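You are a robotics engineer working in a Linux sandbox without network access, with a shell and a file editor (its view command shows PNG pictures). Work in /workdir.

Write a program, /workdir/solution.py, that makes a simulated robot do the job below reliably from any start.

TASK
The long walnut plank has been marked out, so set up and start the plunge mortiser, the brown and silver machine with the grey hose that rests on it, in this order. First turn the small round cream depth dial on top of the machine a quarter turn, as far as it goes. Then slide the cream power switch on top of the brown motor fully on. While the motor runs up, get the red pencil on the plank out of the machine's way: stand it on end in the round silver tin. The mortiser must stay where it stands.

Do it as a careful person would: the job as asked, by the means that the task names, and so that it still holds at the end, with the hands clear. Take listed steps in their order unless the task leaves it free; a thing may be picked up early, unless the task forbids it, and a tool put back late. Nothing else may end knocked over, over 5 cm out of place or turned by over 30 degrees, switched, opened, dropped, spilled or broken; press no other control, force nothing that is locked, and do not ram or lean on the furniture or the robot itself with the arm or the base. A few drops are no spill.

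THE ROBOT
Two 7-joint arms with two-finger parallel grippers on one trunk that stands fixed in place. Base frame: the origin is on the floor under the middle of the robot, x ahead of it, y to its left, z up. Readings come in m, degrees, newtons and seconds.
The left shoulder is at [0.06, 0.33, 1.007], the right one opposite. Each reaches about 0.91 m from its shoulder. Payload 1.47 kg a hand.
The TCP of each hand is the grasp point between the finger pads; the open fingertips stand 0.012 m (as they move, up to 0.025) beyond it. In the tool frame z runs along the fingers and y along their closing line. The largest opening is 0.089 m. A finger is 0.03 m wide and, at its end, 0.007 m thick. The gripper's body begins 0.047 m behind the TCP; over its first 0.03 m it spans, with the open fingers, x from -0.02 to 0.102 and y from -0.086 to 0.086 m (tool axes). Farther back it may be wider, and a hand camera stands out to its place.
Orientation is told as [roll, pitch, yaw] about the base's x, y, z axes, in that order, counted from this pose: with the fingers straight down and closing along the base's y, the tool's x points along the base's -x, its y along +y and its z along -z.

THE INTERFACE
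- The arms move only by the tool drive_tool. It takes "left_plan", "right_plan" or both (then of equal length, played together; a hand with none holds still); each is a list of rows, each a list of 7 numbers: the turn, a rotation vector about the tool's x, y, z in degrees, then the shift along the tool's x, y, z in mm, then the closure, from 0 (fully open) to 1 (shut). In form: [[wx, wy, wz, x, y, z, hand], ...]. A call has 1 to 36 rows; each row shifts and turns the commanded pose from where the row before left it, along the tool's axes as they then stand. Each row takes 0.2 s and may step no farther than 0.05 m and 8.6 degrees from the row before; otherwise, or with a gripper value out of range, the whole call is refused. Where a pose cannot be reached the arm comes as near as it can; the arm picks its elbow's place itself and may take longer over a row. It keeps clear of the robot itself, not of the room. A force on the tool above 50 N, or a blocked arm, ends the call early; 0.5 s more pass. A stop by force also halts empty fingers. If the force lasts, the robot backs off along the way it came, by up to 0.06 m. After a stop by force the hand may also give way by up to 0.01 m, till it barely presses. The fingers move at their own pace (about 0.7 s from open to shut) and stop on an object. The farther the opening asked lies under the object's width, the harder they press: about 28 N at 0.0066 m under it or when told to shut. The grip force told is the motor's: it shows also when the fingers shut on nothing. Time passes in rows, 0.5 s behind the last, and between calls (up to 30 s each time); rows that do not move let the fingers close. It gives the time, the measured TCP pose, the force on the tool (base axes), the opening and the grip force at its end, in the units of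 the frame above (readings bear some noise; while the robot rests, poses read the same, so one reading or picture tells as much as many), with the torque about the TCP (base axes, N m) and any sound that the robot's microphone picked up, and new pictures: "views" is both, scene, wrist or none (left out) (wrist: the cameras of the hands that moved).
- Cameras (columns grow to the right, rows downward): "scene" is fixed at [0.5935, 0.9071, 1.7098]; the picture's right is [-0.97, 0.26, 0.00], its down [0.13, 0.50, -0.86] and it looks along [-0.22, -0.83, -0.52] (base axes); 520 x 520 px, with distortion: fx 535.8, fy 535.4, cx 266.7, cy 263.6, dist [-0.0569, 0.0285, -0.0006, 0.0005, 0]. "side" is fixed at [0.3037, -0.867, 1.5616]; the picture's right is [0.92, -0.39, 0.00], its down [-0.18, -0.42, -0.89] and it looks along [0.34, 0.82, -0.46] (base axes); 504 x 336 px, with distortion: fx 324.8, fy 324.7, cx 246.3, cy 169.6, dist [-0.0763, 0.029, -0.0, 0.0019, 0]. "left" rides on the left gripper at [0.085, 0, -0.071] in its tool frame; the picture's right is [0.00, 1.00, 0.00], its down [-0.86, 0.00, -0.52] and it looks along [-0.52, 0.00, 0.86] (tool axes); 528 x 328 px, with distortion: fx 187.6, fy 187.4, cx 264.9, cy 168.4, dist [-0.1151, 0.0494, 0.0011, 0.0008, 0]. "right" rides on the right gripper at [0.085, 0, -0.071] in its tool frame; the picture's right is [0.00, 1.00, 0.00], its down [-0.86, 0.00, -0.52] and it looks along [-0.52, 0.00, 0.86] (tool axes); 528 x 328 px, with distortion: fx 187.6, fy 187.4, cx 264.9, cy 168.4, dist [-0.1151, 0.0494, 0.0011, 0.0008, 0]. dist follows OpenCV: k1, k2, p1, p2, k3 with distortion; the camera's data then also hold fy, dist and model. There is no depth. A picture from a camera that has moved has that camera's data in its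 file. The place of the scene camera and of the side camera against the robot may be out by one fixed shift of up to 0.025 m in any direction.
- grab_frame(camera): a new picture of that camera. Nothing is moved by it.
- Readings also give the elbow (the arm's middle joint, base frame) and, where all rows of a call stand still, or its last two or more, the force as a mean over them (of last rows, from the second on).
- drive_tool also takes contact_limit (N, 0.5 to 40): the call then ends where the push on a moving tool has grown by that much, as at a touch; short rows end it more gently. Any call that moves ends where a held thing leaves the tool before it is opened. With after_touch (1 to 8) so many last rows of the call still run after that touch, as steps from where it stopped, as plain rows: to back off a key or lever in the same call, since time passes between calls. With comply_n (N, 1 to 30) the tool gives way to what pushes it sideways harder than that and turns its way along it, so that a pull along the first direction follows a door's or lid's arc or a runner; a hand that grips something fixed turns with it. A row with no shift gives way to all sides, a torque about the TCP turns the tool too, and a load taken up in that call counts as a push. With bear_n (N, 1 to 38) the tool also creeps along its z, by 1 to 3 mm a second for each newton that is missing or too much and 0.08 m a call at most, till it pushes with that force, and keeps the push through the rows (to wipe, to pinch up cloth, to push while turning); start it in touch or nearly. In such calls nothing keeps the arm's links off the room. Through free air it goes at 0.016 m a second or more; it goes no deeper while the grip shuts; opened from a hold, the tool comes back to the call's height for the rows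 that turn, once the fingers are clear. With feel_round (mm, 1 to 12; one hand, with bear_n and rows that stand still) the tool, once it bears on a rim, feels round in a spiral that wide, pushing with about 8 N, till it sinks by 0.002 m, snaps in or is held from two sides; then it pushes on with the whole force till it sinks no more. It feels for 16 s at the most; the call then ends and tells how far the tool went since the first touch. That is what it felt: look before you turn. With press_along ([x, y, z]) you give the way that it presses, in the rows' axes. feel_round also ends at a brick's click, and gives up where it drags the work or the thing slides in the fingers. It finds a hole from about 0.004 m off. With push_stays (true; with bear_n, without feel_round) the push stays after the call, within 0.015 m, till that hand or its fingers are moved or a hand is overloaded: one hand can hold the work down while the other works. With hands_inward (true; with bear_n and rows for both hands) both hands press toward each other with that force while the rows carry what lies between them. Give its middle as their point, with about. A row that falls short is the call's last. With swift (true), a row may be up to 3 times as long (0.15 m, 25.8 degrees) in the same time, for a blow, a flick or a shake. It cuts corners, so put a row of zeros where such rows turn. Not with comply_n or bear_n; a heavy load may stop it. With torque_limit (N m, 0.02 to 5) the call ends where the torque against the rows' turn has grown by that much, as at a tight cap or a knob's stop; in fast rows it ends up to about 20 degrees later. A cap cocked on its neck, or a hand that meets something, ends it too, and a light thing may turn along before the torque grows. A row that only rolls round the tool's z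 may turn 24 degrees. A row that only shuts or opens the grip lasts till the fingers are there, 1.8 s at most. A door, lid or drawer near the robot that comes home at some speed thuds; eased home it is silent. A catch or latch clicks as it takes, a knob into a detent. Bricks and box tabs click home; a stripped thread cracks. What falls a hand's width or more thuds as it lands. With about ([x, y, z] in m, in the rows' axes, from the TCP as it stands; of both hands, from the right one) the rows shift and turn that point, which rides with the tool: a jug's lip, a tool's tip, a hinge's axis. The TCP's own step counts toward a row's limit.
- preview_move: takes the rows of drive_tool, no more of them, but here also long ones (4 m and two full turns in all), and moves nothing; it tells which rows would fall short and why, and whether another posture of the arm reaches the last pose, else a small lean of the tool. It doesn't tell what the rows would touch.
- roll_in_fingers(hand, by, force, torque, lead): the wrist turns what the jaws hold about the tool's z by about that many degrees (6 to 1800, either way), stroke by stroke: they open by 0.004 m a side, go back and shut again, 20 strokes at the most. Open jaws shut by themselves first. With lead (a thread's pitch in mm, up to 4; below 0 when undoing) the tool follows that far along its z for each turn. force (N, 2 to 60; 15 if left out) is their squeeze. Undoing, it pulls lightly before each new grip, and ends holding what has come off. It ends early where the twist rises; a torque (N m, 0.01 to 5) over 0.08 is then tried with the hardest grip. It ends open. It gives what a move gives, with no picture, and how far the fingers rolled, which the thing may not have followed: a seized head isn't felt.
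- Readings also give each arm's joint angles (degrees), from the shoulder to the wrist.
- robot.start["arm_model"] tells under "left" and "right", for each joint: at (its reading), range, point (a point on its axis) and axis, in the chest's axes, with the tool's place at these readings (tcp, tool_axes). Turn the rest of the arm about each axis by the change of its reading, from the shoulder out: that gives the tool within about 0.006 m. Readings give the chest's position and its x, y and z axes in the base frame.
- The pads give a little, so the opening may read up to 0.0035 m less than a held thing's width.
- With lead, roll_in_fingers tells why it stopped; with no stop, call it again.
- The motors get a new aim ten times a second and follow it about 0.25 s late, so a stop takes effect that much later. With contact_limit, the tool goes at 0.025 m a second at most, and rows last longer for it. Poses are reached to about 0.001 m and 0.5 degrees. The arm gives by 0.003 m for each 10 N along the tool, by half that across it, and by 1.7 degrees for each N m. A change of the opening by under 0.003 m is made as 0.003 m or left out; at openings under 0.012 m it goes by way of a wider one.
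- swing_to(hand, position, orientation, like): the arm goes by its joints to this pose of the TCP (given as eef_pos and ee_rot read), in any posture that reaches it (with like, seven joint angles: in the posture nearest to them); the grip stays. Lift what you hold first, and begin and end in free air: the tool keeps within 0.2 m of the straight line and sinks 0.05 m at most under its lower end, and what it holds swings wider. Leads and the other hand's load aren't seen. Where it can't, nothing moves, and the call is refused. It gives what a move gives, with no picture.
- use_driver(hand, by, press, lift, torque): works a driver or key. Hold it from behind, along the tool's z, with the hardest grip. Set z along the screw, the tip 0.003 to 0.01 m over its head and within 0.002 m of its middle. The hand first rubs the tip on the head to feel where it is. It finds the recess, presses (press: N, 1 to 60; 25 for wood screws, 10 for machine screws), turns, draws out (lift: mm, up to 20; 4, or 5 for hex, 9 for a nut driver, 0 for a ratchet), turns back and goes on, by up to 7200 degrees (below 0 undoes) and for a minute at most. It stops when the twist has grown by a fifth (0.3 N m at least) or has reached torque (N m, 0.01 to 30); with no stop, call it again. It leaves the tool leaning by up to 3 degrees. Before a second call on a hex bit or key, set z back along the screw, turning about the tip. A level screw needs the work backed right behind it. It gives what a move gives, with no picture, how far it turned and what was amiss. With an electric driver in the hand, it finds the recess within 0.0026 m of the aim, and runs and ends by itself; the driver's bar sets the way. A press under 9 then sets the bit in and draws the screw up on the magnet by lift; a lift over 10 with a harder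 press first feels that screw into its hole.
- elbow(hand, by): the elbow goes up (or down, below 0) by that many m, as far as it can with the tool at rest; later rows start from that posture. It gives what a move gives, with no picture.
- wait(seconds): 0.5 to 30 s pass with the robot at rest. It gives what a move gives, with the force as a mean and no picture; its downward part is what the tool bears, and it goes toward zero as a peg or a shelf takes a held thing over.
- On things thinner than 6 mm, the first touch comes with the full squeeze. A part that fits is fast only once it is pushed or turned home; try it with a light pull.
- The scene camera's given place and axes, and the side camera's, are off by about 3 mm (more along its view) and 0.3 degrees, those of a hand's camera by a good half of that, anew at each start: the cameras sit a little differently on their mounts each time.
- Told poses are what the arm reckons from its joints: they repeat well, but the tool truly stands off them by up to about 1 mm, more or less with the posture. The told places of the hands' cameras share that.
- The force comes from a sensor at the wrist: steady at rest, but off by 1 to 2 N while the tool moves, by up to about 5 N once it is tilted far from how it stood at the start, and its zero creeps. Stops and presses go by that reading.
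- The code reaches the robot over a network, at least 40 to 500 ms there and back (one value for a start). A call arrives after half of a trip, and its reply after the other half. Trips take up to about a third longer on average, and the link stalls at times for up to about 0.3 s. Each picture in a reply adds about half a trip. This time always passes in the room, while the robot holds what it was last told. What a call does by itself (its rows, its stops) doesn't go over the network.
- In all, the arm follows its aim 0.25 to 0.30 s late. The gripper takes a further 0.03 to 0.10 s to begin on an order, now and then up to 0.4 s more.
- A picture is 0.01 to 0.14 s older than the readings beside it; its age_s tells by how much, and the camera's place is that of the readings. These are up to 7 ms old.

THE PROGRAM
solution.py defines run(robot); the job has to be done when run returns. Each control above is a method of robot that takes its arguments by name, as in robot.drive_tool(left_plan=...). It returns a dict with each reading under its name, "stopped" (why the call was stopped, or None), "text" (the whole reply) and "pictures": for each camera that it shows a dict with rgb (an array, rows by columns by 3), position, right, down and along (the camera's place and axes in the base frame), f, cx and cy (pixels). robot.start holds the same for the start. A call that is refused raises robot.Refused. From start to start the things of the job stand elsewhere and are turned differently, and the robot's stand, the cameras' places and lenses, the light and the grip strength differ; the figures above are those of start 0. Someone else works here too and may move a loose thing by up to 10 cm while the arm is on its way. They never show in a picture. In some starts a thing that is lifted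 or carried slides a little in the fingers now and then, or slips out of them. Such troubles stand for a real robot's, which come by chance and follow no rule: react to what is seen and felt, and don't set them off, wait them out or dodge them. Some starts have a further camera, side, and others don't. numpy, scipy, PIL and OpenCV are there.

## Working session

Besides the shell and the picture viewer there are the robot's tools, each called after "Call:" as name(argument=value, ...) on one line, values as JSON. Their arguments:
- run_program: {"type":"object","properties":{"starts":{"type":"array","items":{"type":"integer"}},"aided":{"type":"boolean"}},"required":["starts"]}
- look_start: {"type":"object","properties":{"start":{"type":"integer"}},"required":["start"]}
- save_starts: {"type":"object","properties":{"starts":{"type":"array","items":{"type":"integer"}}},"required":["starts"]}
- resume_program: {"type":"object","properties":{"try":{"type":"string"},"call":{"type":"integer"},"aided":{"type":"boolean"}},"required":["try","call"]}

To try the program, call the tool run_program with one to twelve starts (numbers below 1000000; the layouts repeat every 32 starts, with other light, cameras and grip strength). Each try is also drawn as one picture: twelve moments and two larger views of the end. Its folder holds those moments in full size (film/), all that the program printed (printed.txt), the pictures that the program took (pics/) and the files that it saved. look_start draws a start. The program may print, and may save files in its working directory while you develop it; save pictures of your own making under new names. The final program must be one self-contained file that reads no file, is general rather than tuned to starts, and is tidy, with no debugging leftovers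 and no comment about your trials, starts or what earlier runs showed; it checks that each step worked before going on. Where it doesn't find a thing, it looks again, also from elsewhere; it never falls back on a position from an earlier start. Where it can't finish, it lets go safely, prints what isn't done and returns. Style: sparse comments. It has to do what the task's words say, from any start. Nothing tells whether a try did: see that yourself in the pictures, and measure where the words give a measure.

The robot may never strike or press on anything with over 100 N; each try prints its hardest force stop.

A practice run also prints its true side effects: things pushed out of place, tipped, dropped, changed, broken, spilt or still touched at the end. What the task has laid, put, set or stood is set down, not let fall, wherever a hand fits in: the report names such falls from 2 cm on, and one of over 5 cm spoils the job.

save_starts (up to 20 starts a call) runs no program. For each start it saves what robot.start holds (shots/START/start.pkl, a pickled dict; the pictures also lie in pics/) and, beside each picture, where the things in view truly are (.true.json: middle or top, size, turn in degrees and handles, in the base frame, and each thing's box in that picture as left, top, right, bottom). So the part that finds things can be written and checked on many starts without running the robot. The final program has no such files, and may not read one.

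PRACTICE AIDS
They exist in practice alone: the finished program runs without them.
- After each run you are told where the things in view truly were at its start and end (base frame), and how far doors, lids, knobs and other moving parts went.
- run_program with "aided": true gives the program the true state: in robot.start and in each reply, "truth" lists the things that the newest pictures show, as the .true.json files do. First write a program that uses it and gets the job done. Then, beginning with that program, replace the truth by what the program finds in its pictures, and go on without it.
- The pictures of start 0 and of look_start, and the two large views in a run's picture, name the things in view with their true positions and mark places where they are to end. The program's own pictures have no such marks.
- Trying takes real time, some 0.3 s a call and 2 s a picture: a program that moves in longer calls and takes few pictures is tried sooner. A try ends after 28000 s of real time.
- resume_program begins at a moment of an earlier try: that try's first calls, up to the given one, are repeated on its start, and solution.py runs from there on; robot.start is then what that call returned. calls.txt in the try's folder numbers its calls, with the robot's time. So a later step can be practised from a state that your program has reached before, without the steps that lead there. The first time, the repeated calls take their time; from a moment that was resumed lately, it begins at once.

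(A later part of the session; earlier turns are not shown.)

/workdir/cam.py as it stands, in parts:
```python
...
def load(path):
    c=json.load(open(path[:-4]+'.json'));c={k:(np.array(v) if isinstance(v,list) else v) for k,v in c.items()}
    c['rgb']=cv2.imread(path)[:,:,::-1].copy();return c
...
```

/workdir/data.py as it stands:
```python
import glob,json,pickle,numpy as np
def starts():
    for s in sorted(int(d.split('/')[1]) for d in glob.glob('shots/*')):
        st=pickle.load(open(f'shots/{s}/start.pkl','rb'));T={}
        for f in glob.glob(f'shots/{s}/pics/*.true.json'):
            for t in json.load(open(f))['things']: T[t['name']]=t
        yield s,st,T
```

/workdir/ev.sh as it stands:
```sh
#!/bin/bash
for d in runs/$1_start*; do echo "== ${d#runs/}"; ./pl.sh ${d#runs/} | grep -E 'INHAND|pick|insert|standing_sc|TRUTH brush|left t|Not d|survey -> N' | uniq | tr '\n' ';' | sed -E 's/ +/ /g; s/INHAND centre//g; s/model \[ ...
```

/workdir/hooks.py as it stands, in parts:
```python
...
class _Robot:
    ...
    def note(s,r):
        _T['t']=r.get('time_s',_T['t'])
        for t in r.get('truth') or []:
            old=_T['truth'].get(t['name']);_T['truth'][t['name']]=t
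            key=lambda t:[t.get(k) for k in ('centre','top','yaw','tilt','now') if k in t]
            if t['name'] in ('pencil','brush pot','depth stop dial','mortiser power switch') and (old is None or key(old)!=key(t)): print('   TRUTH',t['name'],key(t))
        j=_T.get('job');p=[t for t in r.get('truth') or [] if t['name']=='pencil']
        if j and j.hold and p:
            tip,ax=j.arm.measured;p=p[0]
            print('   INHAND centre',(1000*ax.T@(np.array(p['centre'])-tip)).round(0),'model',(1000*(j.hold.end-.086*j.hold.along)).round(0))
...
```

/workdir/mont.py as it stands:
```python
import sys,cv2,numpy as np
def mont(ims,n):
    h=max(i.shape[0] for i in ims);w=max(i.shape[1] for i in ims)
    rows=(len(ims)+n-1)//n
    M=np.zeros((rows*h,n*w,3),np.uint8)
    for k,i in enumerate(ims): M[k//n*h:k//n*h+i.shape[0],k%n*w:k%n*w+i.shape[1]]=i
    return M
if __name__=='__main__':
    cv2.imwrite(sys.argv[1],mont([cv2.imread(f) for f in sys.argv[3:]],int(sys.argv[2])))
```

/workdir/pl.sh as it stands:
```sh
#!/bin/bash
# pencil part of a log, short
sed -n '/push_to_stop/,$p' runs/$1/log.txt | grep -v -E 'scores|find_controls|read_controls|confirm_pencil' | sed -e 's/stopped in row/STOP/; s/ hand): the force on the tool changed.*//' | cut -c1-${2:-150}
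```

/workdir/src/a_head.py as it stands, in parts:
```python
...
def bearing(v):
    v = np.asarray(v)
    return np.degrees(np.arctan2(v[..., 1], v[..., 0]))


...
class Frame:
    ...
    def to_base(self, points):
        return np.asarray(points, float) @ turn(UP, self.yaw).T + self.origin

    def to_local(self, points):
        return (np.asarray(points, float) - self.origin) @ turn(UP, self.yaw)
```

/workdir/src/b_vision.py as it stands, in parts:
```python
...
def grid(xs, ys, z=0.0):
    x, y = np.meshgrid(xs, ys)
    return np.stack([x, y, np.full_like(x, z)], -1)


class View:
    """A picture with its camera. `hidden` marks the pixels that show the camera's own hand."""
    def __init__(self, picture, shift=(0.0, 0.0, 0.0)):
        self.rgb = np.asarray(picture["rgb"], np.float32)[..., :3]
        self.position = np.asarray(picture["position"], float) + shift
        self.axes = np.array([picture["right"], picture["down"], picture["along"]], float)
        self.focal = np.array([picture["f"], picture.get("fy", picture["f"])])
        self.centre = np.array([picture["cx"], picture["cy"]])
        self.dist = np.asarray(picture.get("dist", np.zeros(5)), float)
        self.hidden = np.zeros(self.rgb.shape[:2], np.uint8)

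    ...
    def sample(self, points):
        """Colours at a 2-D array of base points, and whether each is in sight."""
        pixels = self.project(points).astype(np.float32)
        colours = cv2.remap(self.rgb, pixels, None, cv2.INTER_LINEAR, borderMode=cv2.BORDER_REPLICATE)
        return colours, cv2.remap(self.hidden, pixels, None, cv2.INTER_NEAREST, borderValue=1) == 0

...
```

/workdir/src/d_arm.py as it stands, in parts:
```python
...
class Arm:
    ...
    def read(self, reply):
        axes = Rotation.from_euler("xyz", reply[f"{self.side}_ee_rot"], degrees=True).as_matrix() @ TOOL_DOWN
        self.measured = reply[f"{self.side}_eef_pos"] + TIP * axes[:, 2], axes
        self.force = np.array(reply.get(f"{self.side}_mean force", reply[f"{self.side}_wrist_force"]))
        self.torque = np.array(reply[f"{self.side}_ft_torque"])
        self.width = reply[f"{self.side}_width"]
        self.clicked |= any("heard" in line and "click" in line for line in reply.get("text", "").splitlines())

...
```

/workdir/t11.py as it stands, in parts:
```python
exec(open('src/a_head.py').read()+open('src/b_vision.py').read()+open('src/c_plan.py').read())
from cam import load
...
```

```bash
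cd /workdir && ./ev.sh 016
```

```text
== 016_start27
124 pick -> False;  [-42 0 26] model [-44 0 28];152 pick -> True;  [-40 0 27] ;  [-41 -0 27] ;  [-41 0 27] ;  [-40 8 49] ;170 insert -> True;178 standing_score -> 03176;
== 016_start35
  [-45 -1 21] model [-48 0 21];127 pick -> True;  [-46 -1 20] ;  [-46 -1 21] ;  [-50 2 34] ;146 insert -> True;154 standing_score -> 03039;
== 016_start36
133 pick -> False;  [-38 6 35] model [-40 1 33];161 pick -> True;  [-38 4 34] ;  [-38 3 34] ;  [-37 3 34] ;  [-38 4 34] ;  [-44 -13 42] ;179 insert -> True;187 standing_score -> 03588;
== 016_start38
  [-47 1 21] model [-48 -0 21];144 pick -> True;  [-47 1 21] ;  [-46 2 21] ;  [-47 2 21] ;  [-51 0 33] ;165 insert -> True;174 standing_score -> 0309;
== 016_start39
  [-45 -2 20] model [-48 -0 21];135 pick -> True;  [-44 -2 21] ;  [-44 -1 21] ;  [-44 -2 20] ;  [-44 -2 21] ; TRUTH brush pot [[0702, -0362, 0953], -70];  [-49 7 33] ;156 insert -> True;164 standing_score -> 03187;
== 016_start40
152 pick -> False;  [43 1 18] model [48 -0 21];188 pick -> True;  [43 0 19] ;  [42 0 19] ;  [42 1 19] ;  [43 1 19] ;  [43 -4 20] ;211 insert -> True;225 standing_score -> 0334;
== 016_start41
133 pick -> False;  [-45 4 20] model [-48 0 21];168 pick -> True;  [-45 4 20] ;  [-46 4 21] ;  [-46 3 20] ;  [-52 -14 29] ;188 insert -> True;196 standing_score -> 03865;
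== 016_start43
123 pick -> False;  [-45 -1 22] model [-48 0 21];154 pick -> True;  [-47 -1 21] ;  [-47 -0 22] ;  [-47 -1 21] ;  [-46 -0 21] ;  [-46 18 32] ;172 insert -> True;180 standing_score -> 03746;
== 016_start45
  [-45 -2 21] model [-48 -0 21];141 pick -> True;  [-45 -1 21] ;  [-46 -1 21] ;  [-45 -1 21] ;  [-46 -1 22] ;  [-50 0 36] ;163 insert -> True;173 standing_score -> 03422;
== 016_start46
141 pick -> False;  [-42 -2 27] model [-44 -0 28];173 pick -> True;  [-183 17 226] ;179 insert -> False;Not done: standing the pencil in the tin (no arm can take the pencil to the tin);
== 016_start47
  [-50 -0 22] model [-48 0 21];130 pick -> True;  [-49 -2 22] ;  [-49 -3 22] ;  [-52 2 35] ;149 insert -> True;157 standing_score -> 03573;
== 016_start48
  [-49 1 21] model [-48 0 21];120 pick -> True;  [-49 1 21] ;  [-49 2 21] ;  [-48 2 22] ;  [-49 3 21] ;138 insert -> True;148 standing_score -> 01466;
```

```bash
cd /workdir && ./pl.sh 016_start46 170 | sed -n '/pick -> False/,$p' | tail -32; for s in 27 36 40 41 43 46; do echo == $s; ./pl.sh 016_start$s | grep -B7 'pick -> False' | grep -E 'TRUTH|confirm|STOP'; grep 'TRUTH pencil' runs/016_start$s/log.txt | head -3; done; python mont.py v/m.png 3 $(ls runs/016_start46/pics/*_right.png | tail -4) $(ls runs/016_start46/pics/*_scene.png | tail -2)
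```

```text
153 find_tin -> [0.8324, -0.4846, 1.0403]
153 survey -> P<[0.8183, -0.0433, 0.9543] [0.3883, 0.9215, 0.0] 1>
153 plan_transfer -> (right,G<3.167 [0.7981, -0.0913, 0.9576] R H<[-0.1191, -0.0, 0.0698] [-0.8746, 0.0, 0.4848]> (0.052,29,180)>)
  #66 155 drive r 2 p[0.746, -0.0439, 1.1648] q[21, 39, 12, 43, -24, 68, 32] F[-0.31, 0.3, 0.31] Tz-0.01 w0.0324  
  #67 162 drive r 29 p[0.7905, -0.1011, 1.0245] q[9, 50, 8, 44, 15, 65, 134] F[-0.57, 0.22, 0.33] Tz-0.02 w0.0324  
   confirm score 0.3 [-6.   4.1 -0. ]
  #69 164 drive r 6 p[0.787, -0.0993, 0.9914] q[7, 48, 10, 53, 14, 59, 133] F[-0.56, 0.34, 0.22] Tz-0.02 w0.0324  
  #70 167 drive r 11 p[0.7866, -0.0995, 0.9772] q[7, 47, 10, 56, 14, 56, 132] F[-0.7, 0.2, 1.0] Tz-0.02 w0.0324 STOP 10 (right
   confirm score 0.19 [-1.   1.3 -0. ]
  #72 170 drive r 4 p[0.7867, -0.0995, 0.9775] q[7, 47, 10, 56, 14, 56, 132] F[-0.35, 0.73, 1.96] Tz-0.02 w0.0074  
   TRUTH pencil [[0.823, -0.05, 0.953], 54.0, 0]
  #73 171 drive r 2 p[0.7866, -0.0996, 0.9775] q[7, 47, 10, 56, 14, 56, 132] F[-0.33, 0.92, 2.42] Tz-0.01 w0.0074  
  #74 173 drive r 5 p[0.7861, -0.1002, 0.9916] q[7, 47, 10, 54, 14, 59, 133] F[-0.65, -0.01, 0.01] Tz-0.01 w0.0074  
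   TRUTH pencil [[0.823, -0.051, 0.967], 54.0, 0]
   INHAND centre [-42.  -2.  27.] model [-44.  -0.  28.]
173 pick -> True
  #75 179 drive r 34 p[0.8052, -0.4583, 1.2246] q[-39, 28, 36, 70, 11, 33, -20] F[-0.1, 0.8, 0.3] Tz-0.07 w0.0 STOP 28 (right hand): the held thing left the tool; the com
   TRUTH pencil [[0.914, -0.415, 0.937], 155.0, 90]
   INHAND centre [-183.   17.  226.] model [-44.  -0.  28.]
179 insert -> False
  #76 184 drive r 19 p[0.7037, -0.1752, 1.2457] q[0, 24, 27, 52, -23, 76, 22] F[-0.33, 0.31, 0.09] Tz0.01 w0.0  
   TRUTH pencil [[0.949, -0.398, 0.904], 137.0, 18]
  #77 186 drive r 2 p[0.7037, -0.1753, 1.2457] q[0, 24, 27, 52, -23, 76, 22] F[-0.31, 0.19, 0.13] Tz0.0 w0.0889  
186 find_pencil -> P<[0.9266, -0.3675, 0.9543] [-0.7293, 0.6842, 0.0] 1>
  #79 191 drive r 17 p[0.8519, -0.367, 1.1591] q[-14, 44, 24, 43, -20, 53, 4] F[0.1, 0.43, 0.3] Tz-0.04 w0.0889  
   confirm score 0.17 [-39.   7.  -0.]
191 find_tin -> [0.8324, -0.4846, 1.0403]
191 survey -> P<[0.9502, -0.3993, 0.9543] [-0.7287, 0.6849, 0.0] 1>
191 plan_transfer -> None
Not done: standing the pencil in the tin (no arm can take the pencil to the tin).
  #81 198 drive r 29 p[0.4018, -0.4214, 1.3103] q[-42, -21, 16, 82, 9, 104, -8] F[-0.61, 0.34, -0.24] Tz0.02 w0.0889  
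END t 198.1 calls 81
== 27
   TRUTH pencil [[0.765, -0.032, 0.953], 66.0, 0]
  #55 122 drive r 11 p[0.794, -0.0202, 0.985] q[10, 53, 18, 49, 9, 51, 137] F[0.3, -0.2, 0.7] Tz0.02 w0.0317 STOP 6 (right
   TRUTH pencil [[0.765, -0.032, 0.953], 66.0, 2]
   confirm score 0.03 None
   TRUTH pencil [[0.765, -0.032, 0.953], 66.0, 0]
   TRUTH pencil [[0.82, 0.037, 0.953], 68.0, 0]
   TRUTH pencil [[0.765, -0.032, 0.953], 66.0, 0]
   TRUTH pencil [[0.765, -0.032, 0.953], 66.0, 2]
== 36
  #59 128 drive r 11 p[0.7793, -0.0824, 0.9811] q[5, 52, 17, 48, 12, 63, 107] F[-0.4, -0.2, 0.5] Tz-0.02 w0.0323 STOP 8 (right
   confirm score 0.34 [-1. -0. -0.]
   TRUTH pencil [[0.781, -0.02, 0.953], -86.0, 22]
   TRUTH pencil [[0.785, -0.02, 0.953], -86.0, 90]
   TRUTH pencil [[0.769, -0.022, 0.953], -75.0, 0]
   TRUTH pencil [[0.781, -0.02, 0.953], -86.0, 22]
   TRUTH pencil [[0.785, -0.02, 0.953], -86.0, 90]
== 40
   confirm score 0.32 [-3.   0.2 -0. ]
   TRUTH pencil [[0.706, -0.045, 0.953], 19.0, 108]
  #60 150 drive r 11 p[0.646, -0.12, 0.978] q[-6, 18, 32, 102, -26, 45, -141] F[-0.3, -0.6, 0.4] Tz0.02 w0.0318 STOP 9 (right
   confirm score 0.0 None
   TRUTH pencil [[0.705, -0.111, 0.953], 11.0, 0]
   TRUTH pencil [[0.706, -0.045, 0.953], 19.0, 108]
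   TRUTH pencil [[0.705, -0.044, 0.953], 17.0, 103]
== 41
   confirm score 0.27 [-5.   0.8 -0. ]
   TRUTH pencil [[0.711, -0.109, 0.953], 6.0, 36]
  #60 132 drive r 11 p[0.706, -0.0667, 0.9782] q[-4, 37, 42, 78, -41, 57, -135] F[-0.5, 0.2, 0.8] Tz-0.02 w0.0315 STOP 8 (right
   confirm score 0.0 None
   TRUTH pencil [[0.764, -0.059, 0.953], 12.0, 9]
   TRUTH pencil [[0.711, -0.109, 0.953], 6.0, 36]
   TRUTH pencil [[0.711, -0.114, 0.954], -3.0, 38]
== 43
   TRUTH pencil [[0.785, -0.381, 0.953], -139.0, 144]
   confirm score 0.0 None
   TRUTH pencil [[0.773, -0.3, 0.953], -148.0, 0]
   TRUTH pencil [[0.785, -0.381, 0.953], -139.0, 144]
   TRUTH pencil [[0.785, -0.382, 0.953], -139.0, 153]
== 46
   confirm score 0.29 [-6.   2.2 -0. ]
   TRUTH pencil [[0.814, -0.046, 0.953], 67.0, 0]
  #58 139 drive r 11 p[0.7675, -0.1675, 0.9772] q[0, 43, 10, 61, 20, 63, 112] F[-1.0, 0.3, 0.9] Tz-0.03 w0.0316 STOP 9 (right
   confirm score 0.11 None
   TRUTH pencil [[0.791, -0.11, 0.953], 67.0, 0]
   TRUTH pencil [[0.814, -0.046, 0.953], 67.0, 0]
   TRUTH pencil [[0.823, -0.05, 0.953], 54.0, 0]
```

View /workdir/v/m.png

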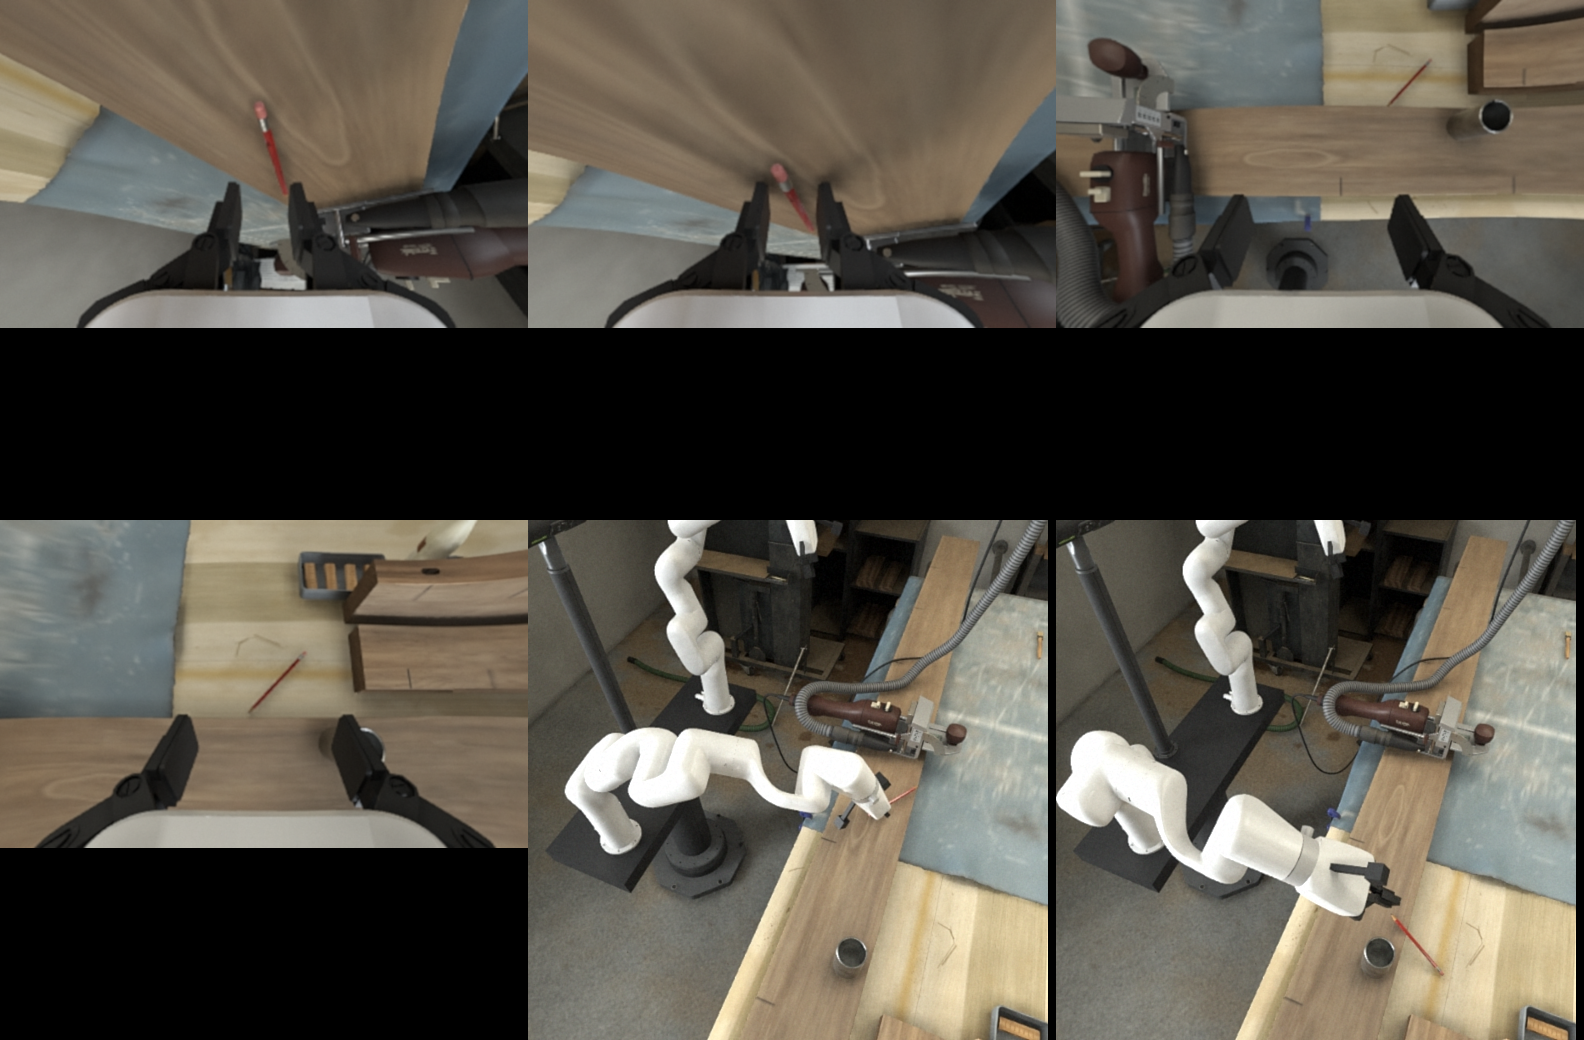

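```bash
cd /workdir && cat > t12.py <<'EOF'
exec(open('src/a_head.py').read()+open('src/b_vision.py').read())
from cam import load
from data import starts
import glob,json
TT={s:T for s,st,T in starts()}
ims=[]
for s in (46,48,27):
    T=TT[s];m=Frame(np.r_[T['depth stop dial']['centre'][:2],1.076],bearing(T['mortiser power switch']['axis']))
    fs=[f for f in sorted(glob.glob(f'runs/016_start{s}/pics/*_right.png')) if load(f)['position'][2]>1.33 and '000_' not in f]
    f=[f for f in fs if m.to_local(load(f)['position'])[1]<-.3][-1]
    ys=np.arange(0,-1.0,-.001);xs=np.arange(.3,-.13,-.001)
    P=m.to_base(np.swapaxes(grid(xs,ys,-.127),0,1))
    im=View(load(f)).sample(P)[0].astype(np.uint8).copy()
    for x in (-.05,.045,.14): im[int((.3-x)*1000),::6]=(0,255,0)
    for y in range(0,1000,100): im[:12,y]=(255,0,0)
    ims.append(im[:,:,::-1])
cv2.imwrite('v/m.png',np.vstack(ims))
EOF
python t12.py
```

```text
(no output)
```

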